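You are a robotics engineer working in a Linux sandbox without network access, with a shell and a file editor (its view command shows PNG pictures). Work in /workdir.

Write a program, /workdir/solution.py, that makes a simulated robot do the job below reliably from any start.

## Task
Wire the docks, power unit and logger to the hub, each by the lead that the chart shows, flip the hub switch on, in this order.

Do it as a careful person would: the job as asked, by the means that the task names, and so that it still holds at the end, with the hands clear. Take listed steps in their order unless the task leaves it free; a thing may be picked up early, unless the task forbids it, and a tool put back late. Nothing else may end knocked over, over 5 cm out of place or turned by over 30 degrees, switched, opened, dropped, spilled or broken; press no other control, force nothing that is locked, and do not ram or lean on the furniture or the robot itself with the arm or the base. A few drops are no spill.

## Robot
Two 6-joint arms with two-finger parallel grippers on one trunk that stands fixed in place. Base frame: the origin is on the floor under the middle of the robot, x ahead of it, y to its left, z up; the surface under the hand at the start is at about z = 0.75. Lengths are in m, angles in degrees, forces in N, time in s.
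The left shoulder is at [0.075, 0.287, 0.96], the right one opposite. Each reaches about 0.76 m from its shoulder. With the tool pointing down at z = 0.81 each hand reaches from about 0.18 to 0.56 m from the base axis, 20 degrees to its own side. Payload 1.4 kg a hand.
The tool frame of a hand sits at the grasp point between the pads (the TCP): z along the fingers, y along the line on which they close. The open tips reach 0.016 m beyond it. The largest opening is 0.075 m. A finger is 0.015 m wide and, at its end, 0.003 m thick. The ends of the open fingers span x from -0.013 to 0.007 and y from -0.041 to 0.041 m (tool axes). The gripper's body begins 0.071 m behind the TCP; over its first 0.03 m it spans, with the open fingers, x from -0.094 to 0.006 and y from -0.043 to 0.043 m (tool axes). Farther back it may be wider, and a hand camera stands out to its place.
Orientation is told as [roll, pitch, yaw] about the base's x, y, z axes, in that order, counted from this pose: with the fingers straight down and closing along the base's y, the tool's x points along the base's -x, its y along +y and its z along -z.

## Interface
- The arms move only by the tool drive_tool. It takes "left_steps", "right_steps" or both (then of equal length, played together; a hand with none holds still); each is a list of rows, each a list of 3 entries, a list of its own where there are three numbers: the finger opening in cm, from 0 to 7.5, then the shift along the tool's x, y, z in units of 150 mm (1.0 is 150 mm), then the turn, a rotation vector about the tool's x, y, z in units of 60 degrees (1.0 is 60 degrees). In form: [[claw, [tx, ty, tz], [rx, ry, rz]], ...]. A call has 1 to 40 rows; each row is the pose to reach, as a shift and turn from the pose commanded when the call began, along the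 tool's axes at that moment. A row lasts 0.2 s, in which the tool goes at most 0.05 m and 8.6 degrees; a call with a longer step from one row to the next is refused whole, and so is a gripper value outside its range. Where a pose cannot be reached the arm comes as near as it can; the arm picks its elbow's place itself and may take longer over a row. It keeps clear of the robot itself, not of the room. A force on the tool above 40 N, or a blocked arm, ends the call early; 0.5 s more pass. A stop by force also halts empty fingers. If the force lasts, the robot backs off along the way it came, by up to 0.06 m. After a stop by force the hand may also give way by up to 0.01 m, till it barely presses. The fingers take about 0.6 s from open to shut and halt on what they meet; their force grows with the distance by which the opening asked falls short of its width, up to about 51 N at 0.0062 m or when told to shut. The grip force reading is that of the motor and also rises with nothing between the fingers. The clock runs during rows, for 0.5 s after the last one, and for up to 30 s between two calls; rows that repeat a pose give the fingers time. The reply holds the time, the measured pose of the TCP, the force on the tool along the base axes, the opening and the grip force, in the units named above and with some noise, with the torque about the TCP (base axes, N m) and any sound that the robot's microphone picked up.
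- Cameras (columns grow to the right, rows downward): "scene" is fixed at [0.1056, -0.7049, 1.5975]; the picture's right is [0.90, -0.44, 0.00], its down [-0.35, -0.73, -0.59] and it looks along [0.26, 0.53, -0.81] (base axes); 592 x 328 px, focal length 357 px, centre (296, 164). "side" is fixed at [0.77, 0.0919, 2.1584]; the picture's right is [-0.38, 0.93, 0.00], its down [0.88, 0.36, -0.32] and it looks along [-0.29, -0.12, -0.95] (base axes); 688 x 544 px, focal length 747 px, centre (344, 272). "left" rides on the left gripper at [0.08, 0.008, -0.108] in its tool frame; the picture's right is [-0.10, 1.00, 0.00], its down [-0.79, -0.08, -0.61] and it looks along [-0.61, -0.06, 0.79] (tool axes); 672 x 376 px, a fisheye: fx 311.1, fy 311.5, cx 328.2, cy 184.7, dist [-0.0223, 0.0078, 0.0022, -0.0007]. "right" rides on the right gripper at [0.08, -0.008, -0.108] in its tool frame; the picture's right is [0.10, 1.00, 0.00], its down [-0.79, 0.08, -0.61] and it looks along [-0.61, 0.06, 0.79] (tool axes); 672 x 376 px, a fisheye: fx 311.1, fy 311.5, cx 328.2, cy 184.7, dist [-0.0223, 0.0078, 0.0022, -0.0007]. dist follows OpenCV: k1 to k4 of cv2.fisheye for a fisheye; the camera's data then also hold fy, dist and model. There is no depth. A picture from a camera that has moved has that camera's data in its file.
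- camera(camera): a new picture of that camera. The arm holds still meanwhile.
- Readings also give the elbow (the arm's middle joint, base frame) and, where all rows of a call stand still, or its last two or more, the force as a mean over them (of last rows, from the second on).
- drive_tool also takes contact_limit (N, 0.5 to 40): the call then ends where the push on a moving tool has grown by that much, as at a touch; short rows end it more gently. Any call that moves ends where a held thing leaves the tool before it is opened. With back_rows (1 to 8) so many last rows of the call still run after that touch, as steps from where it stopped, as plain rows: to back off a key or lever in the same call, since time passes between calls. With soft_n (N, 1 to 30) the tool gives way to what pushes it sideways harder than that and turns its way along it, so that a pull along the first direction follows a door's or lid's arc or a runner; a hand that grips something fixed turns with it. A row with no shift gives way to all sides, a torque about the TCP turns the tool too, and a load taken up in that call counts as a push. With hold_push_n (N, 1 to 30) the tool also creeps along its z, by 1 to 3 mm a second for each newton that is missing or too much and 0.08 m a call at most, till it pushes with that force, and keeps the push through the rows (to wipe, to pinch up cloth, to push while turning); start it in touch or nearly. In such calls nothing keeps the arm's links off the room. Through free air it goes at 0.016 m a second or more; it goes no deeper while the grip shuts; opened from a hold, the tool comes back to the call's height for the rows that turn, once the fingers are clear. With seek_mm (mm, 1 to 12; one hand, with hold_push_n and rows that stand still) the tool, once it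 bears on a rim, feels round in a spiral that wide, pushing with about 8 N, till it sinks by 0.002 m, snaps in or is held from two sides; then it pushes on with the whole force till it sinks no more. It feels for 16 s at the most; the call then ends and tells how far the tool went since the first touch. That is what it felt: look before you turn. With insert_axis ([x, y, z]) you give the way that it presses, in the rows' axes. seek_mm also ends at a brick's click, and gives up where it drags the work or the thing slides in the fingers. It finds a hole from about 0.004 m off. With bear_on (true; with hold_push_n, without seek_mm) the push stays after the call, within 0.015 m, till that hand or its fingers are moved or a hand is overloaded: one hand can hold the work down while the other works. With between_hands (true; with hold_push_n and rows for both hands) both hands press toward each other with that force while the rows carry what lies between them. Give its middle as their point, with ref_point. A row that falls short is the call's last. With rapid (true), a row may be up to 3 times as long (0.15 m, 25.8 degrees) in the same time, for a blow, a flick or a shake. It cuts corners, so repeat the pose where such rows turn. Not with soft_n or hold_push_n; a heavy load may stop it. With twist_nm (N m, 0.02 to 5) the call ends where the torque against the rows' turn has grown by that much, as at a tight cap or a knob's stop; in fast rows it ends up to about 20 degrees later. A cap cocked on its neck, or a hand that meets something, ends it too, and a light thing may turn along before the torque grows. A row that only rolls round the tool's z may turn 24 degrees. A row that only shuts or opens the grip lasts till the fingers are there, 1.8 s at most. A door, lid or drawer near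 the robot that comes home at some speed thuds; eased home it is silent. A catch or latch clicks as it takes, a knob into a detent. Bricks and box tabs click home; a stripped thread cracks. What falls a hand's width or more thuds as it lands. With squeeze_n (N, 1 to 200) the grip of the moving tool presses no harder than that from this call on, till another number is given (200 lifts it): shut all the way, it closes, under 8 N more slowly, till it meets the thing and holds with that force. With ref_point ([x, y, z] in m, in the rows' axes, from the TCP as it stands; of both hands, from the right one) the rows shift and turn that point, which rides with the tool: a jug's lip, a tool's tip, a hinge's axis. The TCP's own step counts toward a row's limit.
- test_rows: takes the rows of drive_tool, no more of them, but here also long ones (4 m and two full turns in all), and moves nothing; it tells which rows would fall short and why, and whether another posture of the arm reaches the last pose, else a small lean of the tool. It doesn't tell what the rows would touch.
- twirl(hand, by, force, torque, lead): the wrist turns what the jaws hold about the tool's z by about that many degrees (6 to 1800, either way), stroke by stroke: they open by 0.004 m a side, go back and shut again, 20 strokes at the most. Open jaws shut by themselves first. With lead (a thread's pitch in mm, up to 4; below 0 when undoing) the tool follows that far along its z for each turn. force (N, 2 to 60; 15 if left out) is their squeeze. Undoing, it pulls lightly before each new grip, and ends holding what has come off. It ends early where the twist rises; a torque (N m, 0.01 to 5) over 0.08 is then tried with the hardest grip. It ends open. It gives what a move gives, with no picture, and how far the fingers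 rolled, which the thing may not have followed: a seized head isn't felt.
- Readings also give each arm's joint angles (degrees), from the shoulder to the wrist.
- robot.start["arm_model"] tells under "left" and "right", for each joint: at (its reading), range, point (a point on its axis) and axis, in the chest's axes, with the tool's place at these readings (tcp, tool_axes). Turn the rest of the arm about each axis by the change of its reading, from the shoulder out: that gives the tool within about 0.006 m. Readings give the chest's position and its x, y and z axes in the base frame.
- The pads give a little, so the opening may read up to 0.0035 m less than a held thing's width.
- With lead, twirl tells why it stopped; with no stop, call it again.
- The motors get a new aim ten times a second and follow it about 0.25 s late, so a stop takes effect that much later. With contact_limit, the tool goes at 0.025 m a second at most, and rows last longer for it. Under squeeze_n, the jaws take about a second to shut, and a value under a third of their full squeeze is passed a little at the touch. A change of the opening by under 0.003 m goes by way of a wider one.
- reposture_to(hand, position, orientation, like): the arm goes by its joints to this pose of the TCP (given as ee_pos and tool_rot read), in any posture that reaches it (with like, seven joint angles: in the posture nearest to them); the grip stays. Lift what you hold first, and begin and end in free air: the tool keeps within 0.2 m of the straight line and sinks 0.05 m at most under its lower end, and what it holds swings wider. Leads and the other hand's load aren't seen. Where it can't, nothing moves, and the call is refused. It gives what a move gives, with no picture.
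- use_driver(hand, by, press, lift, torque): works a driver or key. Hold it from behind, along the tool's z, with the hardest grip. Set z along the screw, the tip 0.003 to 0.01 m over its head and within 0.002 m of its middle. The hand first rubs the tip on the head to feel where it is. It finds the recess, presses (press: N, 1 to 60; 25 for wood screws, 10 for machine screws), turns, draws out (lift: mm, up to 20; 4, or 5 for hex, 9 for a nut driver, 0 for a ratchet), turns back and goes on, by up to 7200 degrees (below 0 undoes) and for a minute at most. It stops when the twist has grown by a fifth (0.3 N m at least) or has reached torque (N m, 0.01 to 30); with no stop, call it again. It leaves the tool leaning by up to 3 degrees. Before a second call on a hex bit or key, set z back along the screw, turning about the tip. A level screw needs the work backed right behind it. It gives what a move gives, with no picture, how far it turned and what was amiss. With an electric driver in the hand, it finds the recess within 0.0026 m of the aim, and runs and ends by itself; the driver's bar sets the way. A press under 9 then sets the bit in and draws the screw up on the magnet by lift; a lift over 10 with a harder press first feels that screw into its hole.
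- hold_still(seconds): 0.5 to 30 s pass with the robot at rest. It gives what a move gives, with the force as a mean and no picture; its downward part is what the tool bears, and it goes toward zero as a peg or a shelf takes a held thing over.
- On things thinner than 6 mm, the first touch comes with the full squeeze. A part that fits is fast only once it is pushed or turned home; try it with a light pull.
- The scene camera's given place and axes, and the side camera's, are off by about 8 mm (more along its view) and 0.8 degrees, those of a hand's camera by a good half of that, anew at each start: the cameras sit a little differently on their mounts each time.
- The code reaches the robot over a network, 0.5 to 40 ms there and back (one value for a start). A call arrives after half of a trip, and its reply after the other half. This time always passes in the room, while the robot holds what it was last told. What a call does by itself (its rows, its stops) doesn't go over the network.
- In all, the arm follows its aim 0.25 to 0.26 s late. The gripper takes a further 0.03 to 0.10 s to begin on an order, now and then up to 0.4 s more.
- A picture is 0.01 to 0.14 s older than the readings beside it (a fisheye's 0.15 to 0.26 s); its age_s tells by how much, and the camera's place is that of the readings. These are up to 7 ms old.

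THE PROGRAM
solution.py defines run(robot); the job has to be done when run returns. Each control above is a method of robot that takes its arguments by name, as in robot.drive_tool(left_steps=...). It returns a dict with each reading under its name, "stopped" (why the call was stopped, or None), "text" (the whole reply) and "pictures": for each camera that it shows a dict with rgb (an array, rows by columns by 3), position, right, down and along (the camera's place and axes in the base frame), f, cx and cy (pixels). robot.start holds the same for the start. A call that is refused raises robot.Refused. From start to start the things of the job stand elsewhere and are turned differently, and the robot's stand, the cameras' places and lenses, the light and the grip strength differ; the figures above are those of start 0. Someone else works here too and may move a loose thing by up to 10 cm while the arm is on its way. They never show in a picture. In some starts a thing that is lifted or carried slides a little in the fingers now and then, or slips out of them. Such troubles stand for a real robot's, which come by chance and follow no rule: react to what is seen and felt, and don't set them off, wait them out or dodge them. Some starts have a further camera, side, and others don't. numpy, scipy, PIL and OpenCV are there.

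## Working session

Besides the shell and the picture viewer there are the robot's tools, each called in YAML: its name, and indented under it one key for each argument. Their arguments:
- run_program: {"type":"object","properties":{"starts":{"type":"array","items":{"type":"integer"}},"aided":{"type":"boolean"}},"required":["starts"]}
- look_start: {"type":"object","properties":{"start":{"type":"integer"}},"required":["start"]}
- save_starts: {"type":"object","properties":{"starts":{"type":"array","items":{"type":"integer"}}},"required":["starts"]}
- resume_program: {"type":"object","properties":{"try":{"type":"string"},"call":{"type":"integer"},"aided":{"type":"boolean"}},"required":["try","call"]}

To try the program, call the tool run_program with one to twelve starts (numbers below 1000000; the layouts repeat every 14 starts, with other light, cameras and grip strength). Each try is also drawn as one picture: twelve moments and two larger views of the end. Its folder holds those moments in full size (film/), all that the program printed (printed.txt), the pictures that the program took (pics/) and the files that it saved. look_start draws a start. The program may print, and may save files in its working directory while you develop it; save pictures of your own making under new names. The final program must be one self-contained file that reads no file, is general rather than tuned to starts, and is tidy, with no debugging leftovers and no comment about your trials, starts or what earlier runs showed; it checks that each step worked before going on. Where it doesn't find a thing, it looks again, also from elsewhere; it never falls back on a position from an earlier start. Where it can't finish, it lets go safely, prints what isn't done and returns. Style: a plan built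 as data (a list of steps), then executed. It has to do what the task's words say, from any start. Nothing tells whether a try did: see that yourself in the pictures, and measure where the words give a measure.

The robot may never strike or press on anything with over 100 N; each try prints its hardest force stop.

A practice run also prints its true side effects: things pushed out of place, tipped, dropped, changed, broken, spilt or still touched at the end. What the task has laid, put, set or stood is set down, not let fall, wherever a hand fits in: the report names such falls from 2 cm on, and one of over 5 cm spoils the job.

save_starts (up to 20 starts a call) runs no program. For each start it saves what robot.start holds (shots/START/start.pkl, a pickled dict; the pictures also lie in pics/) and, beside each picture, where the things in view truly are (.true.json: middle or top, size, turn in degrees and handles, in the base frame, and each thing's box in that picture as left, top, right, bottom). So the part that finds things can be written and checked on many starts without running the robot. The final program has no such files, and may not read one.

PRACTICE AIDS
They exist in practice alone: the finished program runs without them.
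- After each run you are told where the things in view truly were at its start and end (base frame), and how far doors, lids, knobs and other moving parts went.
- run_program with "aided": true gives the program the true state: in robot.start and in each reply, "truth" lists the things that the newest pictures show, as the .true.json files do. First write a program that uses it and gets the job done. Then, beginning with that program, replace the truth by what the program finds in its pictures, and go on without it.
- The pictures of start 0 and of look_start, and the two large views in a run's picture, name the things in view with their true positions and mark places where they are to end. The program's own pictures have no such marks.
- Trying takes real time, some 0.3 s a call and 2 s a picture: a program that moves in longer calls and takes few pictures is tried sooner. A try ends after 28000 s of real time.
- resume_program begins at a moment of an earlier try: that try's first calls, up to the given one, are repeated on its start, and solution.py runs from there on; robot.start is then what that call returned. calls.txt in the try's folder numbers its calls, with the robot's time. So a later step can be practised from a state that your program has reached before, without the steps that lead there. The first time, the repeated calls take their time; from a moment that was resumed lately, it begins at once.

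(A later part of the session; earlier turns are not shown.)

```bash
cd /workdir; sed -n 381,760p src/g_job.py
```

```text
    def let_go(self, arm, seat):
        """Leaves the plug in its socket."""
        load = arm.load
        load.follow(seat)
        self.seated[load.socket], arm.load = (load, seat), None
        if load.fast:
            self.arches[load.colour], self.rig.lead = self.rig.lead[::2], NOWHERE
        self.note_obstacles()
        self.release(arm)
        glance(self.rig, 'done')  #D

    @staticmethod
    def release(arm):
        """Stops pressing, opens the fingers and draws them out."""
        arm.drive([arm.q + arm.sag] * 2)
        leaving = arm.pose.backed(0.04)
        arm.grip(arm.gap + 0.01)
        arm.slide(leaving)
        if arm.nearness(arm.model.joints(leaving.backed(0.1))) > 1:
            arm.other.rest()
        arm.back_off()

    def note_obstacles(self):
        rig, plugs = self.rig, self.seated.values()
        rig.boxes = np.vstack([FIXTURES] + [[*seat.p[:2] - load.plug.size / 2, 0, *seat.p[:2] + load.plug.size / 2, seat.p[2] - CORD_END[2]]
                                            for load, seat in plugs])
        rig.paints = FIXTURE_PAINT + [[load.colour] for load, _ in plugs]
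        rig.cords = np.vstack([NOWHERE, *self.arches.values()])
        rig.spans = np.array([rig.spans[0]] + [[seat @ CORD_END for load, seat in plugs if load.colour == colour] for colour in self.arches])

    def forget(self, socket):
        """Notes that this socket is empty again."""
        self.arches.pop(self.seated.pop(socket)[0].colour, None)
        self.note_obstacles()

    def take_seated(self, socket):
        """Grips the plug in this socket, in such a way that it can be pressed home. Returns the arm, or None if no plug is there."""
        (load, seat), grips = self.seated[socket], self.planner.grips
        costs = {arm: self.planner.seating(arm, load.plug, seat, grips) + weakness(load.plug, grips) for arm in self.arms.values()}
        arm = min(costs, key=lambda arm: costs[arm].min())
        if not np.isfinite(costs[arm].min()):
            raise Trouble(f"no hand can take the plug in the socket {socket}")
        grip = grips[np.unravel_index(costs[arm].argmin(), costs[arm].shape)]
        tool, width = seat @ grip, float(grip_gap(load.plug, grip))
        note('unplug', socket, arm.hand, round(costs[arm].min(), 1))  #D
        arm.other.rest()
        arm.opening = width + PLAY
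        arm.travel(tool.backed(STAND_OFF))
        arm.failures.append((arm.model.joints(tool), 25))
        show('take', [View(arm.look(), load.colour, seat.p)], load.plug, seat, seat)  #D
        arm.look()
        arm.settle(tool.backed(0.025), 0.0012, tries=3)
        arm.settle(tool, 0.001, 0.5, tries=2)
        gap = arm.grip(0, rows=4)
        note('gap in socket', mm(gap), arm.reading('grasp_force'))  #D
        if gap + PAD_GIVE < width - 0.001 or arm.reading("grasp_force") < 20:
            self.release(arm)
            return None
        pinched(load.plug, grip.inv(), gap)
        arm.failures.pop()
        return arm

    def unplug(self, socket):
        """Takes a plug out of its socket again, and returns it as a load."""
        (seated, seat), arm, pops = self.seated[socket], self.take_seated(socket), self.rig.pops
        load = Load(self.rig, seated.colour, seated.plug, [socket])
        if arm:
            tool = arm.model.tool(arm.aim_q - arm.sag)
            arm.drive([arm.pressing(tool.shifted(height * Z), PAD, force * Z) + arm.sag
                       for height, force in ((0.001, 3), (0.003, 6), (0.006, 8), (0.012, 8), (0.025, 6), (0.04, 0))])
            glance(self.rig, 'unplugged')  #D
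            if self.rig.pops == pops and arm.gap < 0.002:
                raise Trouble(f"the fingers slid off the plug in the socket {socket}")
            self.rig.pops = max(self.rig.pops - 1, pops)
        self.forget(socket)
        load.spot, load.far = seat.p * [1, 1, 0], seated.far
        if arm:
            load.pose, arm.load = pinched(load.plug, tool.inv() @ seat, arm.gap)[0], load
            self.lay_out(arm)
        return load

    def lay_out(self, arm):
        """Lifts the lead until it hangs, free of any that lay on it, and lets its far end down in the open, away from the socket."""
        load, socket = arm.load, SOCKETS[arm.load.socket]
        aside = np.sqrt(0.24 ** 2 - (socket[0] + 0.14) ** 2)
        far = min((np.array([-0.14, socket[1] + side * aside, 0]) for side in (1, -1)),
                  key=lambda far: norm(far - load.far) + (abs(far[1]) > 0.33))
        turns = Rotation.random(4000, random_state=RANDOM).as_matrix()
        plugs = Pose(far + 0.33 * Z + 0.06 * turns[..., 2], turns)
        tools = plugs @ load.pose.inv()
        lowered = tools.shifted(-0.06 * Z)
        costs = (self.planner.hold_cost(arm, tools) + cramp(arm.model.room(lowered)) + 3 * np.maximum(-plugs.z[:, 2], 0)
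                 + 2 * tools.z[:, 2] - 2 * plugs.z @ unit(socket - far) + 0.005 * np.abs(arm.model.joints(tools) - arm.q).max(-1))
        note('lay out', mm(load.far), mm(far), round(costs.min(), 1), plugs.z[costs.argmin()].round(2))  #D
        if np.isfinite(costs.min()):
            arm.other.rest()
            arm.travel(tools[costs.argmin()])
            self.rig.call("hold_still", seconds=1.5)
            glance(self.rig, 'hanging')  #D
            load.far, load.twist = far, 0.0
            arm.slide(lowered[costs.argmin()])

    def lay_down(self, arm):
        """Sets the plug down in front of the hub, so that a loose lead lies straight and well within the table's edge."""
        load, count = arm.load, 3000
        tools = Pose(RANDOM.uniform([-0.17, -0.3, 0], [-0.09, 0.3, 0], (count, 3)),
                     tool_axes(RANDOM.uniform(-180, 180, count), RANDOM.uniform(-35, 50, count)))
        tools = above_table(tools.shifted((0.007 - (tools @ load.pose @ load.plug.corners)[..., 2].min(1))[:, None] * Z), arm.gap + PLAY)
        plugs = tools @ load.pose
        costs = (self.planner.hold_cost_near(arm, tools, arm.gap + PLAY) + load.strain(plugs.shifted(0.04 * Z))
                 + 3 * np.abs(plugs.z[:, 2]) + 2 * dot(plugs.z, unit(load.far - plugs.p)) + 5 * norm(tools.p - arm.pose.p))
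        if not load.fast:
            tails = plugs @ (-CORD * Z)
            costs += 5 * norm(tails - load.far) + 60 * norm(np.maximum(np.abs(tails[:, :2] + [0.12, 0]) - [0.04, 0.42], 0))
        tool = tools[costs.argmin()]
        note('lay down', desc(plugs[costs.argmin()]), round(costs.min(), 1))  #D
        if not np.isfinite(costs.min()):
            raise Trouble(f"there is no place to set the {load.colour} plug down")
        arm.other.rest()
        arm.travel(tool.backed(STAND_OFF))
        arm.slide(tool)
        arm.load = None
        arm.grip(arm.gap + PLAY)
        arm.slide(tool.backed(STAND_OFF))

    def get_clear(self):
        """After trouble: opens the empty hands, and takes both away from what they are near."""
        for arm in sorted(self.arms.values(), key=lambda arm: arm.load is not None):
            if arm.load and arm.grip(0) < 0.001:
                arm.load = None
            if not arm.load and arm.opening < 0.005:
                arm.grip(min(max(arm.gap + PLAY, 0.02), OPEN))
            ways = [arm.pose.backed(0.05), arm.pose.shifted(0.04 * Z), arm.pose.backed(0.02)][bool(arm.load):]
            for way in ways if arm.nearness(arm.q) > 3 else []:
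                with suppress(Trouble):
                    if arm.model.room(way) > 1:
                        arm.slide(way)
                        break

    def empty_hands(self):
        """Sets down what a hand holds."""
        for _ in range(3):
            self.get_clear()
            with suppress(Trouble):
                return self.holder and self.lay_down(self.holder)

    def advance(self, arm, setbacks):
        """Takes the plug in hand one move nearer to its socket. One that sits badly is set down, to be picked up anew."""
        load = arm.load
        fits = np.abs(arm.gap + PAD_GIVE - load.plug.size).min() < 0.0018 and load.moves < 9 and setbacks < 4
        load.moves += 1
        if fits and load.suspect:
            load.suspect, load.doubt, sights = False, 2, []
            self.watch(arm, sights)
            self.measure(arm, sights)
        move = fits and self.planner.plan(load, arm.pose @ load.pose, arm)
        if not move:
            self.lay_down(arm)
        elif move["passes"]:
            self.hand_over(arm, move["passes"][0])
        else:
            self.insert(arm, move["seat"])

    def plug_in(self, load, leniency):
        """Brings one end of a lead into its socket, trying again after trouble."""
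        setbacks = picks = searches = 0
        while load.socket not in self.seated:
            if setbacks > 7 or not self.holder and (picks == 5 or searches > (not load.fast)):
                raise Trouble(f"the {load.colour} plug did not get into the socket {load.socket}")
            try:
                if self.holder:
                    self.advance(self.holder, setbacks)
                    continue
                setbacks, picks = 0, picks + 1
                self.pick(load, leniency + 0.05 * searches)
                if not load.fast:
                    self.lay_out(self.holder)
            except SETBACKS as trouble:
                note('TROUBLE', why())  #D
                glance(self.rig, 'trouble')  #D
                self.get_clear()
                setbacks, searches = setbacks + 1, searches + isinstance(trouble, Lost)

    def sureness(self, socket):
        """How well a plug is seen in this socket: above zero it seems to be there."""
        (load, seat), seen, sharpness = self.seated[socket], [], []
        points = seat.p + np.array([[0.004], [0.014], [0.024]]) * Z

        def plainly(sights):
            return (4 * self.in_plain_view(load.colour, points, sights) - 5 * np.maximum(-sights[:, 2] - 0.6, 0)
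                    - 3 * staleness(sights, seen))

        while len(seen) < 2 and not np.sum(sharpness) > 0.6:
            picture = self.look_at(points[1], 0.22, plainly)
            seen.append(points[1] - picture.pose.p)
            view = View(picture, load.colour, points[1] + 0.02 * unit(-seen[-1]))
            sharpness.append(view.agreement(load.plug, seat)[1])
            note('seated?', socket, np.round(sharpness, 2), np.round(view.agreement(load.plug, seat)[0], 2))  #D
            show('sure', [view], load.plug, seat, seat)  #D
        return np.mean(sharpness) - (0.37 if load.colour == "white" else 0.45)

    def press_home(self, socket):
        """Grips the plug in this socket and presses it. Returns whether it had come out, or was loose."""
        arm = self.take_seated(socket)
        if not arm:
            self.forget(socket)
            return True
        tool = arm.model.tool(arm.aim_q - arm.sag)
        said = arm.drive([arm.pressing(tool.shifted(-0.00025 * force * Z), PAD, -force * Z) + arm.sag
                          for force in (3, 6, 10, 13, 13, 13)], pressing=True)
        self.release(arm)
        return "snap" in said

    def check_plugs(self):
        """Accounts for the plugs that were heard to come out, by trying the doubtful ones: ill seen, small, or near the noise."""
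        sureness = {socket: self.sureness(socket) - 0.1 * (load.plug is USB_C) + 0.8 * min(norm(seat.p - self.rig.popped_at), 0.25)
                    for socket, (load, seat) in self.seated.items() if self.rig.pops}
        note('sureness', {s: round(v, 2) for s, v in sureness.items()}) if sureness else 0  #D
        for socket in sorted(sureness, key=sureness.get)[:self.rig.pops + 5]:
            try:
                if self.rig.pops and self.press_home(socket):
                    self.rig.pops -= 1
            except SETBACKS:
                note('TROUBLE', why())  #D
                self.get_clear()
                if self.sureness(socket) < -0.03:
                    self.forget(socket)
                    self.rig.pops -= 1
        self.rig.pops = 0

    def next_load(self, undone, failures):
        """The plug to see to next. After every other failure that is the lead's other one, even if it is in its socket."""
        ends = [end for end in undone if end[0] == undone[0][0]]
        colour, plug, _ = ends[failures % len(ends)]
        load = Load(self.rig, colour, plug, [socket for _, kind, socket in ends if kind is plug])
        for socket, (mate, seat) in self.seated.items():
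            if mate.colour == colour and failures % 2:
                return self.unplug(socket)
            if mate.colour == colour:
                load.spot, load.far, load.fast = (SOCKETS[load.socket] if mate.fast else mate.far) * [1, 1, 0], seat @ CORD_END, True
        return load

    def wire(self, colour, *ends):
        """Joins two sockets by a lead."""
        self.ends += [(colour, plug, socket) for plug, socket in ends]
        self.mend()

    def mend(self):
        """Puts in every plug that is due and is not in its socket, including those that come out meanwhile."""
        failures = 0
        for _ in range(16):
            try:
                self.check_plugs()
                undone = [end for end in self.ends if end[2] not in self.seated]
                if not undone:
                    return
                note('-----', *[getattr(a, 'name', a) for a in undone[0]], failures > 0)  #D
                self.plug_in(self.next_load(undone, failures), 0.04 * (failures > 1))
                failures = 0
                for arm in self.arms.values():
                    arm.failures.clear()
                save_state(self)  #D
            except SETBACKS:
                note('STUCK', why())  #D
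                failures += 1
                self.empty_hands()
                if self.holder or failures > 5:
                    raise
        raise Trouble("plugs keep coming out")

    def find_knob(self, seen):
        """The middle of the top of the switch's knob. seen lists the lines of sight along which it was hidden."""
        target = KNOB_ON - KNOB_TRAVEL / 2
        picture = self.look_at(target, 0.2, lambda sights: 4 * sights @ [0.5, 0, -0.85] - 3 * staleness(sights, seen))
        spots = KNOB_ON + 0.001 * np.array([[x, y, 0] for x in range(-19, 7) for y in range(-4, 5)])
        inside = RANDOM.uniform([-0.0065, -0.007, -0.013], [0.0065, 0.007, 0], (400, 3))
        match = picture.sample(picture.project(spots[:, None] + inside), picture.likeness("orange")).mean(1)
        note('knob', mm(spots[match.argmax()]), match.max().round(2), picture.quality)  #D
        if match.max() < max(0.45 - 0.06 * len(seen), 0.2):
            seen.append(target - picture.pose.p)
            raise Trouble("the switch was not seen")
        return spots[match.argmax()]

    def slide_knob(self, knob, way, force):
        """Takes the knob between two fingers and slides it this far along x."""
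        turns = tool_axes(RANDOM.uniform(-12, 12, 300), RANDOM.uniform(25, 50, 300))
        tools, opening = Pose(knob + 0.001 * Z - turns @ PAD, turns), KNOB[4] - KNOB[1] + 0.01
        costs = {arm: self.planner.hold_cost_near(arm, tools, opening) + np.abs(tools.y[:, 0]) * 20
                 + arm.crowding(arm.model.joints(tools.shifted(way * X))) for arm in self.arms.values()}
        arm = min(costs, key=lambda arm: costs[arm].min())
        tool = tools[costs[arm].argmin()]
        note('slide', arm.hand, costs[arm].min().round(1), tool.z.round(2))  #D
        if not np.isfinite(costs[arm].min()):
            raise Trouble("no hand can get at the switch")
        arm.other.rest()
        arm.opening = opening
        arm.travel(tool.backed(STAND_OFF))
        arm.settle(tool.backed(0.02), 0.0015, tries=3)
        arm.settle(tool, 0.0015, 0.5, tries=2)
        if arm.grip(0) < 0.008:
            raise Trouble("the fingers missed the switch")
        ahead = np.sign(way) * X
        arm.drive([arm.pressing(tool.shifted(share * (way * X + 0.002 * ahead)), PAD, share ** 0.5 * force * ahead) + arm.sag
                   for share in (0.1, 0.25, 0.4, 0.55, 0.7, 0.85, 1, 1)], pressing=True)
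        note('slid', mm(arm.gap), tw(arm.pose.minus(tool)), arm.reading('force'))  #D
        glance(self.rig, 'switch')  #D
        self.release(arm)

    def set_switch(self, goal):
        """Slides the knob until it is seen at this end of its travel."""
        slides, seen = 0, []
        for _ in range(10):
            try:
                knob = self.find_knob(seen)
                way = goal[0] - knob[0]
                if way * np.sign(goal[0] - KNOB_ON[0] + KNOB_TRAVEL[0] / 2) < (0.0018 if slides < 2 else 0.0035):
                    return
                slides += 1
                self.slide_knob(knob, way, min(2 + 2 * slides, 12))
            except SETBACKS:
                note('TROUBLE', why())  #D
                self.get_clear()
        raise Trouble("the switch could not be set")

    def switch_on(self):
        """Ends with the switch on and the hands clear. If that pulls a plug out, it is put back with the switch off."""
        for _ in range(3):
            self.withdraw()
            self.mend()
            self.set_switch(KNOB_ON)
            self.withdraw()
            if not self.rig.pops:
                return
            self.set_switch(KNOB_ON - KNOB_TRAVEL)
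        raise Trouble("plugs keep coming out")

    def withdraw(self):
        """Takes both hands, empty, out of the way."""
        self.empty_hands()
        for arm in [*self.arms.values()] * 3:
            with suppress(Trouble):
                arm.rest()

    def let_go_safely(self):
        """Ends a job that cannot be finished: sets down or lets go of what is held, and withdraws."""
        with suppress(Trouble):
            self.empty_hands()
            if self.holder:
                self.holder.grip(OPEN / 2)
                self.holder.load = None
            self.withdraw()


PLAN = [
    ("calibrate",),
    ("wire", "yellow", (USB_A, "2"), (USB_C, "yellow dock")),
    ("wire", "green", (USB_A, "3"), (USB_C, "green dock")),
    ("wire", "red", (USB_A, "1"), (USB_C, "red dock")),
    ("wire", "blue", (USB_A, "4"), (USB_C, "blue dock")),
    ("wire", "black", (BARREL, "POWER"), (BARREL, "power unit")),
    ("wire", "white", (USB_B, "DATA"), (USB_B, "logger")),
    ("switch_on",),
]


def run(robot):
    job = Job(robot)
    for index, (step, *arguments) in enumerate(PLAN):
        try:
            getattr(job, step)(*arguments)
        except SETBACKS as trouble:
            job.let_go_safely()
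            print(f"Stopped: {trouble}. Not done:", ", ".join(" ".join(left[:2]) for left in PLAN[index:]))
            print("Sockets still empty:", ", ".join(socket for socket in SOCKETS if socket not in job.seated) or "none")
            return
    print("All six leads snapped in at both ends, and the switch is on.")
```

```bash
cd /workdir; sed -n 1,290p src/e_arm.py
```

```text
# ---------------------------------------------------------------- the arms

JOINT_LOW = np.array([-148, -88, 2, -88, 20, -118.0])
JOINT_HIGH = np.array([173, 118, 175, 88, 160, 118.0])
STIFFNESS = np.array([80, 80, 80, 11, 10, 10.0])
SHOULDER = {hand: np.array([0.06, 0.3 * SIDE[hand], 0.96]) for hand in HANDS}
UPPER_ARM, FOREARM, WRIST = 0.264, np.array([0.245, 0, 0.06]), 0.074
WRIST_TO_TCP = np.array([0.044, 0, 0.1663])
LINK_MASS = np.array([1.5, 1.0, 0.47, 0.4, 0.75])
LENS = np.array([0.08, 0, -0.108])
PAD = np.array([-0.002, 0, 0.008])
GAZE = np.array([-0.37, 0, 0.93])
FINGERTIP = np.array([0.0056, 0.0016, 0.0124])
TRUNK = np.array([[-0.2, -0.41, 0.77, 0.16, 0.41, 0.85], [-0.04, -0.04, 0, 0.04, 0.04, 2],
                  [0, 0.26, 0.8, 0.1, 0.34, 1], [0, -0.34, 0.8, 0.1, -0.26, 1]])
OPEN = 0.075
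MOST_ROWS = 21  # keeps the turn within one call under half a circle
FENCE = 0.56  # the arms keep this near to the hub on either side
ENOUGH_SIGHTINGS = 7  # of the devices, before a hand's calibration is trusted
NOWHERE = np.array([[9, 9, -9.0]])


def chain(hand, q):
    """The joints' points and axes, and the tool's pose, at the joint angles q."""
    s, q = SIDE[hand], np.moveaxis(q, -1, 0)
    frame, points, axes = Pose(np.broadcast_to(SHOULDER[hand], q.shape[1:] + (3,))), [], []
    for axis, angle, link in ((-s * Z, q[0], 0.02 * X), (Y, q[1], UPPER_ARM * Z), (Y, q[2] - 90, FOREARM),
                              (Y, q[3], WRIST * X), (s * Z, q[4] - 90, 0 * X), (-s * X, q[5], 0 * X)):
        points.append(frame.p)
        axes.append(frame.R @ axis)
        turn = frame.R @ about(axis, angle)
        frame = Pose(frame.p + turn @ link, turn)
    turn = frame.R @ np.column_stack([-Z, Y, X])
    return np.stack(points, -2), np.stack(axes, -2), Pose(frame.p + turn @ WRIST_TO_TCP, turn)


def joints_for(hand, tool):
    """The joint angles for a tool pose, and the length by which the arm could reach farther."""
    s = SIDE[hand]
    x, y, z = np.moveaxis(tool @ -WRIST_TO_TCP - SHOULDER[hand], -1, 0)
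    heading = np.arctan2(y, x)
    R = spin(-heading[..., None] * Z) @ tool.R
    swing, pitch = np.arcsin(np.clip(R[..., 1, 2], -1, 1)), np.arctan2(-R[..., 2, 2], R[..., 0, 2])
    out, up = np.hypot(x, y) - 0.02 - WRIST * np.cos(pitch), z + WRIST * np.sin(pitch)
    a, b, span = UPPER_ARM, norm(FOREARM), np.hypot(out, up)
    elbow = np.arccos(np.clip((span ** 2 - a * a - b * b) / (2 * a * b), -1, 1))
    upper = np.arctan2(up, out) + np.arctan2(b * np.sin(elbow), a + b * np.cos(elbow))
    fore = upper - elbow - np.arctan2(FOREARM[2], FOREARM[0])
    rolled = spin(-swing[..., None] * Z) @ spin(-pitch[..., None] * Y) @ R
    roll = np.arctan2(rolled[..., 1, 0], -rolled[..., 2, 0])
    q = np.stack([-s * heading, np.pi / 2 - upper, upper - fore, pitch + fore, np.pi / 2 + s * swing, -s * roll], -1)
    return np.degrees(q), a + b - span


def wrist_turn(hand, q):
    """The tool's rotation at the joint angles q. The sign of its quaternion tells a whole turn from none."""
    s, q = SIDE[hand], q.T
    return (Rotation.from_euler("ZY", np.stack([-s * q[0], q[1:4].sum(0) - 90], -1), degrees=True)
            * Rotation.from_euler("ZXY", np.stack([s * (q[4] - 90), -s * q[5], 0 * q[5] + 90], -1), degrees=True))


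def gravity_torques(points, axes, tool):
    centres = np.stack([points[..., 1:3, :].mean(-2), points[..., 2:4, :].mean(-2), points[..., 4, :],
                        points[..., 4, :], tool @ [-0.04, 0, -0.11]], -2)
    moments = np.cross(centres[..., None, :, :] - points[..., None, :], -9.81 * Z) * LINK_MASS[:, None]
    return (np.triu(np.ones((6, 5)), -1) * dot(moments, axes[..., None, :])).sum(-1)


class Calibration:
    """Where a hand truly is on the bench, learned from what its camera sees of the devices.

    The terms: the camera's shift and turn on its mount, each joint's offset, each joint's sag
    for a newton metre, and the shift and turn of the arm's foot.
    """

    SPREAD = np.array([0.004, 0.004, 0.007] + [0.007] * 3 + [0.03] * 6 + [1e-6, 0.001, 0.002, 0.006, 0.006, 1e-6]
                      + [0.07, 0.07, 0.004] + [0.003, 0.003, 0.015])
    SLACK = np.diag([0.0004 ** 2] * 3 + [0.0015 ** 2] * 3)

    def __init__(self, hand, mount):
        self.hand, self.mount = hand, mount
        self.terms = np.zeros(len(self.SPREAD))
        self.covariance = np.diag(self.SPREAD ** 2)
        self.sightings, self.tips = [], (np.zeros((0, len(self.terms))), np.zeros(0))

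    def foot(self):
        """The base frame as this arm has it, on the bench."""
        root, turn = SHOULDER[self.hand], spin(self.terms[21:])
        return Pose(root - turn @ root + self.terms[18:21] - WORK_AREA, turn)

    def lens(self):
        """The camera's pose in the tool's frame."""
        return self.mount @ Pose(self.terms[:3], spin(self.terms[3:6]))

    def misreading(self, q):
        return np.degrees(self.terms[6:12] + self.terms[12:18] * gravity_torques(*chain(self.hand, q)))

    def tool(self, q):
        """The true pose at the joint readings q."""
        return self.foot() @ chain(self.hand, q + self.misreading(q))[2]

    def joints(self, tool):
        """The joint readings at a true pose."""
        q = joints_for(self.hand, self.foot().inv() @ tool)[0]
        return q - self.misreading(q)

    def room(self, tool):
        """Degrees left to the nearest limit of a joint, or of the reach."""
        q, spare = joints_for(self.hand, self.foot().inv() @ tool)
        q = q - np.degrees(self.terms[6:12])
        return np.minimum(np.minimum(q - JOINT_LOW, JOINT_HIGH - q).min(-1), 700 * spare)

    def camera(self, q):
        """The camera's true pose, and how it changes with the terms."""
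        points, axes, tool = chain(self.hand, q)
        torques = gravity_torques(points, axes, tool)[..., None, :]
        camera, foot = self.tool(q) @ self.lens(), self.foot()
        points, axes = foot @ points, axes @ foot.R.T
        levers = camera.p[..., None, :] - points
        slope = np.zeros(q.shape + self.terms.shape)
        slope[..., :3, :3] = slope[..., 3:, 3:6] = camera.R
        slope[..., 6:12] = np.concatenate([np.cross(axes, levers), axes], -1).swapaxes(-1, -2)
        slope[..., 12:18] = slope[..., 6:12] * torques
        slope[..., 18:] = np.eye(6)
        slope[..., :3, 21:] = np.cross(np.eye(3), levers[..., :1, :]).swapaxes(-1, -2)
        return camera, slope

    def learn(self, q, camera, information):
        doubt = np.linalg.inv(0.5 * information + np.eye(6)) + self.SLACK
        self.sightings.append((q, camera, np.linalg.inv(doubt)))
        self.solve()

    def learn_tips(self, pictures, gap):
        """Ties the camera to the fingertips, which stay dark in all its pictures while the rest changes."""
        light, picture = np.exp(np.max([picture.log.mean(-1) for picture in pictures], 0)), pictures[0]
        tips = (FINGERTIP + gap / 2 * Y) * [[1, 1, 1], [1, -1, 1]]
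        expected, found = picture.project(tips, self.lens()), []
        for x, y in np.rint(expected).astype(int) - 14:
            patch = cv2.resize(light[y:y + 29, x:x + 29], None, fx=4, fy=4, interpolation=cv2.INTER_CUBIC)
            dark = patch < (np.percentile(patch, 5) + np.percentile(patch[:40], 30)) / 2
            labels = cv2.connectedComponents(dark.astype(np.uint8))[1]
            rows, columns = np.nonzero(labels == np.bincount(labels[dark]).argmax())
            found.append(np.array([columns[rows < rows.min() + 8].mean(), rows.min()]) / 4 + [x, y] - 0.375)
        miss = (found - expected).ravel()
        note('tips', miss.round(1))  #D
        if np.abs(miss).max() < 10 and np.abs(miss[:2] - miss[2:]).max() < 4:
            moved = (self.lens() @ Pose().nudged(1e-5 * np.eye(6))).inv() @ tips
            slope = np.zeros((4, len(self.terms)))
            slope[:, :6] = (picture.project(moved, Pose()) - expected).reshape(6, 4).T / 1e-5
            self.tips = slope / 0.8, (miss + slope @ self.terms) / 0.8
            self.solve()

    def solve(self):
        tip_slope, tip_places = self.tips
        prior = np.diag(self.SPREAD ** -2.0) + tip_slope.T @ tip_slope
        postures, cameras, weights = zip(*self.sightings)
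        postures, cameras, weights = np.array(postures), Pose.join(cameras), np.array(weights)
        for _ in range(3):
            model, slope = self.camera(postures)
            miss = model.minus(cameras)
            surprise = np.einsum("ni,nij,nj->n", miss, weights, miss) * (len(postures) > 3)
            weighted = slope.swapaxes(1, 2) @ weights / (1 + surprise / 30)[:, None, None]
            self.covariance = np.linalg.inv((weighted @ slope).sum(0) + prior)
            pull = np.einsum("nij,nj->i", weighted, miss) + prior @ self.terms - tip_places @ tip_slope
            self.terms = self.terms - self.covariance @ pull


class Hand:
    """A hand's shape in its tool frame at one opening: fingers, body, motor and camera."""

    END = ((0.007, 0.016, 0.003), (-0.007, 0.016, 0.003), (-0.013, 0.013, 0.003))
    SEEN_END = ((0.002, 0.0155, 0.002), (-0.006, 0.0155, 0.002))
    KINK = ((0.006, -0.01, 0.006), (-0.028, -0.01, 0.005))
    ROOT = ((0.007, -0.058, 0.028), (-0.07, -0.058, 0.02))

    def __init__(self, gap):
        def fingers(profile, spacing):
            return [Solid([[x, s * (gap / 2 + y), z] for x, z, thick in profile for y in (0, thick)], spacing)
                    for s in (1, -1)]

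        camera = np.vstack([box_corners(LENS - [0.008, 0.018, 0.026], LENS + [0.02, 0.018, 0.006]),
                            box_corners((-0.012, -0.004, -0.124), (-0.01, 0.004, -0.114))])
        rest = fingers(self.KINK + self.ROOT, 0.025) + [
            Solid(box_corners((-0.097, -0.046, -0.1), (0.008, 0.046, -0.058)), 0.035),
            Solid(box_corners((-0.075, -0.032, -0.2), (-0.012, 0.032, -0.1)), 0.05), Solid(camera, 0.04)]
        self.solids = fingers(self.END + self.KINK, 0.007) + rest
        self.seen = fingers(self.SEEN_END + self.KINK, 0.01) + rest
        self.points = np.concatenate([solid.points for solid in self.solids])
        self.sides = np.repeat([1, -1, 1, -1, 0, 0, 0], [len(solid.points) for solid in self.solids])[:, None]
        self.balls = np.array([[x, s * y, z, radius] for s in (1, -1) for x, y, z, radius in (
            (-0.004, gap / 2 + 0.002, 0.004, 0.013), (-0.015, gap / 2 + 0.004, -0.022, 0.021),
            (-0.028, gap / 2 + 0.008, -0.048, 0.028), (-0.018, 0.022, -0.08, 0.033), (-0.072, 0.022, -0.08, 0.033))]
            + [[-0.044, 0, -0.125, 0.04], [-0.044, 0, -0.17, 0.042], [0.03, 0, -0.12, 0.02], [0.085, 0, -0.117, 0.028]])

    def distance(self, points):
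        return np.min([solid.distance(points) for solid in self.solids], 0)


@lru_cache(None)
def hand_of_millimetres(gap):
    return Hand(gap / 1000)


def hand_shape(gap):
    return hand_of_millimetres(round(1000 * gap))


class Arm:
    """One arm. Poses are true ones on the bench; aim is the commanded pose as the robot reads it."""

    WRIST_BALLS = [11, 14, 15, 16, 17, 18, 19]
    HOOKS = [0, 5, 13]  # the balls of the fingertips and the camera
    BULKY = ~np.isin(np.arange(22), [0, 1, 2, 5, 6, 7])  # all balls but those of the fingers

    def __init__(self, rig, hand):
        self.rig, self.hand = rig, hand
        self.aim, self.opening = self.read, min(self.gap, OPEN)
        self.load, self.sag, self.resting, self.failures = None, np.zeros(6), False, []
        self.model = Calibration(hand, self.read.inv() @ Picture(rig.robot.start["pictures"][hand]).given)

    def reading(self, name):
        return self.rig.readings[f"{self.hand}_{name}"]

    @property
    def read(self):
        turn = Rotation.from_euler("xyz", self.reading("tool_rot"), degrees=True).as_matrix()
        return Pose(self.reading("ee_pos"), turn @ DOWN)

    @property
    def gap(self):
        return self.reading("finger_gap")

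    @property
    def q(self):
        return joints_for(self.hand, self.read)[0]

    @property
    def aim_q(self):
        return joints_for(self.hand, self.aim)[0]

    @property
    def pose(self):
        return self.model.tool(self.q)

    @property
    def other(self):
        return self.rig.arms[OTHER[self.hand]]

    def winding(self, plugs, grips):
        """360 where the arm, with these grips, has turned a plug once more than its pose tells; else 0."""
        wrist = wrist_turn(self.hand, self.model.joints(plugs @ grips))
        return 360 * (dot(wrist.as_quat(), (plugs.rotation() * grips.rotation()).as_quat()) < 0)

    def twist(self):
        """The twist of the lead in hand, but for a constant."""
        plug = self.pose @ self.load.pose
        return self.load.twists(plug) + self.winding(plug, self.load.pose.inv())

    def rows(self, reads):
        steps = self.aim.inv() @ reads
        return {self.hand + "_steps": [[100 * self.opening, list(p / 0.15), list(turn / 60)]
                                       for p, turn in zip(steps.p, np.degrees(rotvec(steps.R)))]}

    def drive(self, postures, step=0.04, pressing=False):
        """Goes through these joint postures, each in one row or more; returns what the robot said."""
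        rows, last = [], self.aim_q
        for q in np.clip(postures, np.minimum(JOINT_LOW, last), np.maximum(JOINT_HIGH, last)):
            path = chain(self.hand, np.linspace(last, q, 9))[2]
            change = path[1:].minus(path[:-1])
            count = int(8 * max(norm(change[:, :3]).max() / step, np.degrees(norm(change[:, 3:]).max()) / 8)) + 1
            rows += list(np.linspace(last, q, count + 1)[1:])
            last = q
        said, self.resting = "", self.resting and not rows
        for first in range(0, len(rows), MOST_ROWS):
            reads = chain(self.hand, np.array(rows[first:first + MOST_ROWS]))[2]
            short = re.search(r"\(row (\d+): ([^;]*)", self.rig.call("test_rows", **self.rows(reads))["text"])
            if short:
                if "other arm" not in short[2]:
                    self.failures += [(rows[first + int(short[1]) - 1], 12)] * 2
                raise Obstructed(f"the {self.hand} arm cannot go there: {short[2]}")
            before, pops = self.load and self.twist(), self.rig.pops
            sunk = self.load and self.load.sunk(self.pose @ self.load.pose)
            start, reply = self.pose.p, self.rig.call("drive_tool", **self.rows(reads))
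            said += reply["text"]
            self.aim = self.read if reply["stopped"] else reads[-1]
            if sunk:
                self.rig.pops = max(self.rig.pops - 1, pops)  # one pop is that of the plug in hand
            if self.rig.pops > pops:
                self.rig.popped_at = min(start, self.pose.p, key=lambda point: -self.rig.thicket(point)) * [1, 1, 0.3]
            if self.load:
```

```bash
cd /workdir; sed -n 291,530p src/e_arm.py
```

```text
                self.load.twist = wrapped(self.load.twist + self.twist() - before, 720)
                self.load.follow(self.pose @ self.load.pose)
            if reply["stopped"] and not (pressing and "blocked" in reply["stopped"]):
                raise Trouble(reply["stopped"])
        return said

    def grip(self, opening, rows=2, **squeeze):
        self.opening = opening
        if self.rig.call("drive_tool", **self.rows(Pose.join([self.aim] * rows)), **squeeze)["stopped"]:
            self.aim = self.read
        return self.gap

    def balls(self, q):
        """Balls that cover the hand and the arm: their middles and radii."""
        joints, axes, tool = chain(self.hand, q + np.degrees(self.model.terms[6:12]))
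        hand, motor = hand_shape(max(self.opening, 0.012)).balls, joints[..., 4, :] + 0.055 * SIDE[self.hand] * axes[..., 4, :]
        links = [motor] + [joints[..., a, :] + share * (joints[..., a + 1, :] - joints[..., a, :])
                           for a, share in ((3, 0), (2, 0.75), (2, 0.5), (2, 0.25), (2, 0), (1, 0.5), (1, 0))]
        middles = np.concatenate([tool @ hand[:, :3], np.stack(links, -2)], -2)
        return self.model.foot() @ middles, np.concatenate([hand[:, 3], np.full(len(links), 0.045)])

    def crowding(self, q, lead=NOWHERE):
        """A cost for nearing the trunk, the fence, the standing leads, a loose lead, and postures that failed."""
        middles, radii = self.balls(q)
        trunk = (box_distance(self.rig.base().inv() @ middles, TRUNK) - radii)[..., :-3].min(-1)
        fence = (np.abs(middles[..., 1]) + radii)[..., :-3].max(-1) - FENCE
        cost = np.minimum(np.maximum(0.024 - trunk, 0) / 0.01, 3) ** 2 + (np.maximum(fence, 0) / 0.01) ** 2
        for points, margin, weight in ((self.rig.cords, 0.01, 50), (lead, 0.015, 150)):
            cost = cost + weight * np.maximum(margin + radii - ball_distance(middles, points, 0), 0).max(-1)
        cost = cost + 6 * self.rig.thicket(middles[..., self.HOOKS, :]).max(-1)
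        return cost + sum(3 * np.exp(-dot(q - failed, q - failed) / width ** 2) for failed, width in self.failures)

    def risk(self, q, alone=False, lead=NOWHERE):
        """A cost for nearing anything; over 10 is a touch."""
        return self.nearness(q, alone) + self.crowding(q, lead)

    def nearness(self, q, alone=False):
        """The part of the risk that comes from the table, the devices and the other arm."""
        middles, radii = self.balls(q)
        gaps = np.minimum(middles[..., 2], box_distance(middles, self.rig.boxes))
        if not alone:
            others, sizes = self.other.balls(self.other.q)
            gaps = np.minimum(gaps, ball_distance(middles, others, sizes + 0.01 * self.BULKY) - 0.01 * self.BULKY)
        return 10 * (np.maximum(0.03 - (gaps - radii).min(-1), 0) / 0.03) ** 3

    def way_out(self):
        """Postures that draw the empty fingers back along their own line, out of any loop of a lead, as far as there is room."""
        backs = np.linspace(0, 0.16, 9)
        lifts = np.repeat([0, 0.4, 1], 5)[:, None]
        leans = np.tile([0 * X, X, -X, Y, -Y], (3, 1))[:, None]
        ways = self.model.tool(self.aim_q).backed(backs).shifted((lifts * np.maximum(backs - 0.04, 0))[..., None] * Z)
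        ways = ways @ Pose(R=spin(3.5 * backs[:, None] * leans))
        q = self.model.joints(ways)
        near, crowd = self.nearness(q), self.crowding(q)
        free = (self.model.room(ways) > 1) & (near < max(near[0, 0], 3) + 0.5) & (crowd < crowd[0, 0] + 3)
        caught = 0.6 * self.rig.thicket(ways.p) + np.maximum(0.11 - ball_distance(ways.p, self.rig.lead, 0), 0)
        costs = np.where(np.cumprod(free | (backs == 0), 1), caught + 0.01 * backs + 0.015 * (lifts + norm(leans)), np.inf)
        way, end = np.unravel_index(costs.argmin(), costs.shape)
        note(self.hand, 'way out', way, end, mm(caught[way, [0, end]]))  #D
        return q[way, 1:end + 1]

    def back_off(self):
        with suppress(Obstructed):
            self.drive(self.way_out(), 0.025)

    def travel(self, tool):
        """Goes to a pose through free air, by the best of many ways."""
        goal, count = self.model.joints(tool), 120
        if not self.load:
            self.back_off()
        for scatter in (1, 1.5, 2):
            start = self.aim_q
            shares = (RANDOM.uniform(0, 0.5, (count, 2)) + [0, 0.5])[..., None]
            detour = RANDOM.normal([-0.015, 0, 0.06], 0.05, (count, 1, 3)) + RANDOM.normal(0, 0.025, (count, 2, 3))
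            vias = self.model.tool(start + shares * (goal - start))
            vias = vias.shifted(detour * np.linspace(0, 1.5 * scatter, count)[:, None, None])
            ways = np.concatenate([np.tile(start, (count, 1, 1)), self.model.joints(vias), np.tile(goal, (count, 1, 1))], 1)
            path = np.linspace(ways[:, :-1], ways[:, 1:], 7, axis=2).reshape(count, -1, 6)
            near, tools = self.nearness(path), self.model.tool(path)
            if self.load:
                near = near + self.load.strain(tools @ self.load.pose)
            risks = near + self.crowding(path, NOWHERE if self.load else self.rig.lead)
            lengths = norm(np.diff(tools.p, axis=1)) + 0.002 * np.abs(np.diff(path, axis=1)).max(-1)
            costs = (lengths * (3 + 10 * risks[:, 1:])).sum(1) + risks.max(1)
            costs[(self.model.room(vias).min(1) < 1) | (near.max(1) > max(10, near[0, [0, -1]].max() + 1))] = np.inf
            best = costs.argmin()
            note(self.hand, 'travel', mm(tool.p), best, round(costs[best], 1), risks[best, [0, -1]].round(1), round(risks[best].max(), 1))  #D
            if np.isfinite(costs[best]):
                with suppress(Obstructed):
                    self.drive([*ways[best, 1:], *self.shaken(goal)[3:]], 0.03 if self.load else 0.04)
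                    self.sag = np.zeros(6)
                    return
        self.failures.append((goal, 20))
        raise Trouble(f"the {self.hand} arm has no free way")

    def viewpoint(self, target, distance, liking, alone):
        """The cost and pose of the best free place to see the target from; liking judges lines of sight."""
        count = 2500
        turns = tool_axes(RANDOM.uniform(-150, 150, count), RANDOM.uniform(-40, 70, count))
        farther, aside = RANDOM.uniform(0, 0.8, count) ** 2, RANDOM.normal(0, 0.12, count)
        gaze = unit(GAZE + aside[:, None] * Y) * distance * (1 + farther[:, None])
        tools = Pose(target - (turns @ (LENS + gaze)[..., None])[..., 0], turns)
        keep = self.model.room(tools) > 4
        if not keep.any():
            return np.inf, None
        tools, other = tools[keep], self.other.pose.inv()
        q, sights = self.model.joints(tools), unit(target - tools @ LENS)
        targets, base = np.tile(target, (len(q), 1)), self.rig.base().inv()
        grazing = sum(hidden(base @ targets, base @ (tools @ LENS), TRUNK[:1] + margin * np.array([0, 0, 0, 1, 0, 1]))
                      for margin in (0.005, 0.017, 0.03))
        blocked = hidden(targets, tools @ LENS, self.rig.boxes)
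        for solid in () if alone else hand_shape(self.other.gap).seen:
            blocked |= solid.hit(other @ target, -sights @ other.R.T) < distance
        costs = (self.risk(q, alone, self.rig.lead) + 5 * blocked + 2.5 * grazing - liking(sights)
                 + 0.005 * np.abs(q - self.aim_q).max(-1) + 3 * (farther + aside ** 2)[keep] + 0.3 * np.abs(tools.x[:, 1]))
        return costs.min(), tools[costs.argmin()]

    @staticmethod
    def shaken(q, shake=1.0):
        """Postures that die away round q, so that the joints' friction lets them come to rest there."""
        return [q + shake * size * np.array([1, 1, 1, 2, 2, 2]) for size in (0.5, -0.4, 0.3, -0.2, 0.1, 0)]

    def line(self, end, spacing=0.015):
        start = self.model.tool(self.aim_q)
        change = end.minus(start)
        shares = np.linspace(0, 1, int(norm(change[:3]) / spacing) + 2)[1:, None]
        return list(self.model.joints(start.nudged(shares * change)))

    def slide(self, tool, step=0.02):
        """Goes straight to a pose."""
        return self.drive(self.line(tool, step), 1.1 * step)

    def settle(self, tool, within=0.001, shake=1.0, point=PAD, tries=4):
        """Brings a point of the tool to rest as at this pose, making up for the joints' sag and friction."""
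        goal, errors = self.model.joints(tool), []
        for k in range(tries):
            q = goal + self.sag
            self.drive(self.line(self.model.tool(q)) + self.shaken(q, shake), 0.02)
            errors.append(mm(self.pose @ point - tool @ point))  #D
            if norm(self.pose @ point - tool @ point) < within:
                break
            self.sag = np.clip(self.sag + 0.7 * (goal - self.q), -2.5, 2.5)
        note(self.hand, 'settle', *errors, self.sag.round(2))  #D

    def pressing(self, tool, point, force):
        """The postures to command so that a point of the tool presses with this force."""
        q = self.model.joints(tool)
        points, axes, _ = chain(self.hand, q)
        foot = self.model.foot()
        levers = (tool @ point)[..., None, :] - foot @ points
        return q + np.degrees(np.cross(axes @ foot.R.T, levers) @ force / STIFFNESS)

    def rest(self):
        """Goes out of the way, up in front of its shoulder. If the other hand bars that, it goes first."""
        def go(arm):
            if not arm.resting:
                arm.travel(arm.model.foot() @ Pose([0.29, 0.33 * SIDE[arm.hand], 1.0], tool_axes(0, 5)))
            arm.resting = True

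        try:
            go(self)
        except Trouble:
            if self.other.load:
                raise
            go(self.other)
            go(self)

    def look(self):
        """A picture from the hand's camera, placed on the bench as well as the devices allow."""
        picture = Picture(self.rig.call("camera", camera=self.hand)["pictures"][self.hand])
        q = joints_for(self.hand, picture.given @ self.model.mount.inv())[0]
        guess, slope = self.model.camera(q)
        picture.pose = guess
        for solid in hand_shape(self.gap).seen[:5]:
            picture.cover(solid, self.model.tool(q), ["black"], 0.001)
        for solid in hand_shape(self.other.gap).seen:
            picture.cover(solid, self.other.pose, ["black"], 0.001)
        picture.cover(box_solid(*TRUNK[0]), self.rig.base(), PAINT, 0.005)
        stage = np.digitize(len(self.model.sightings), [1, ENOUGH_SIGHTINGS])
        doubt = slope @ self.model.covariance @ slope.T + (4 if stage == 2 else 40) * self.model.SLACK
        starts = guess.nudged(RANDOM.multivariate_normal(np.zeros(6), doubt, 30) * (np.arange(30) > 0)[:, None])
        if stage == 0:
            match_bench(picture, doubt)
            starts = Pose().nudged(RANDOM.normal(size=(60, 6)) * ([0.002] * 3 + [0.025] * 2 + [0.005])) @ picture.pose
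        fits = []
        for picture.pose in starts[:2] if stage == 2 else starts:
            fits.append((*fit_camera(picture, guess, doubt, [10, 7, 5, 4, 3, 2, 2][stage:]), picture.pose))
        agree, share, information, picture.pose = max(fits, key=lambda fit: fit[0])
        picture.quality = agree, round(share, 2)  #D
        picture.guess = guess  #D
        if agree >= (60, 45, 25)[stage] and share > (0.72, 0.57, 0.5)[stage]:
            pull = np.linalg.solve(doubt, picture.pose.minus(guess))
            alone = picture.pose.nudged(np.linalg.solve(information + np.linalg.inv(20 * doubt), pull))
            self.model.learn(q, alone, information)
            if not self.other.model.sightings:
                self.other.model.terms[18:21] = self.model.terms[18:21]
        else:
            picture.pose = guess
        picture.tool = picture.pose @ self.model.lens().inv()
        for box, colours in zip(self.rig.boxes, self.rig.paints):
            picture.cover(box_solid(*box), Pose(), colours, 0.001)
        return picture


class Rig:
    """The robot with its newest readings, and what is in its way: boxes, standing leads and the loose lead."""

    def __init__(self, robot):
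        self.robot, self.readings = robot, dict(robot.start)
        self.arms = {hand: Arm(self, hand) for hand in HANDS}
        self.boxes, self.paints, self.cords, self.lead = FIXTURES, FIXTURE_PAINT, NOWHERE, NOWHERE
        self.spans = NOWHERE[None, [0, 0]] * [[1], [-1]]  # both ends of each standing lead
        self.pops, self.popped_at = 0, np.zeros(3)  # how many plugs were heard to come out, and where the hand was then

    def base(self):
        """The robot's base frame on the bench, by where the two arms have their shoulders."""
        left, right = (self.arms[hand].model.foot() @ SHOULDER[hand] for hand in HANDS)
        turn = spin(np.arctan2(right[0] - left[0], left[1] - right[1]) * Z)
        return Pose((left + right) / 2 - turn @ (SHOULDER["left"] * [1, 0, 1]), turn)

    def thicket(self, points):
        """How deep these points are in the space that the standing leads could reach."""
        return np.maximum(CORD + 0.01 - norm(points[..., None, None, :] - self.spans).sum(-1).min(-1), 0)

    def call(self, name, **arguments):
        try:
            reply = getattr(self.robot, name)(**arguments)
        except self.robot.Refused as refusal:
            raise Trouble(f"{name} was refused: {refusal}")
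        self.readings.update(reply)
        self.pops += sum(sounds.count("pop") for sounds in re.findall("heard:.*", reply["text"]))
        return reply
```

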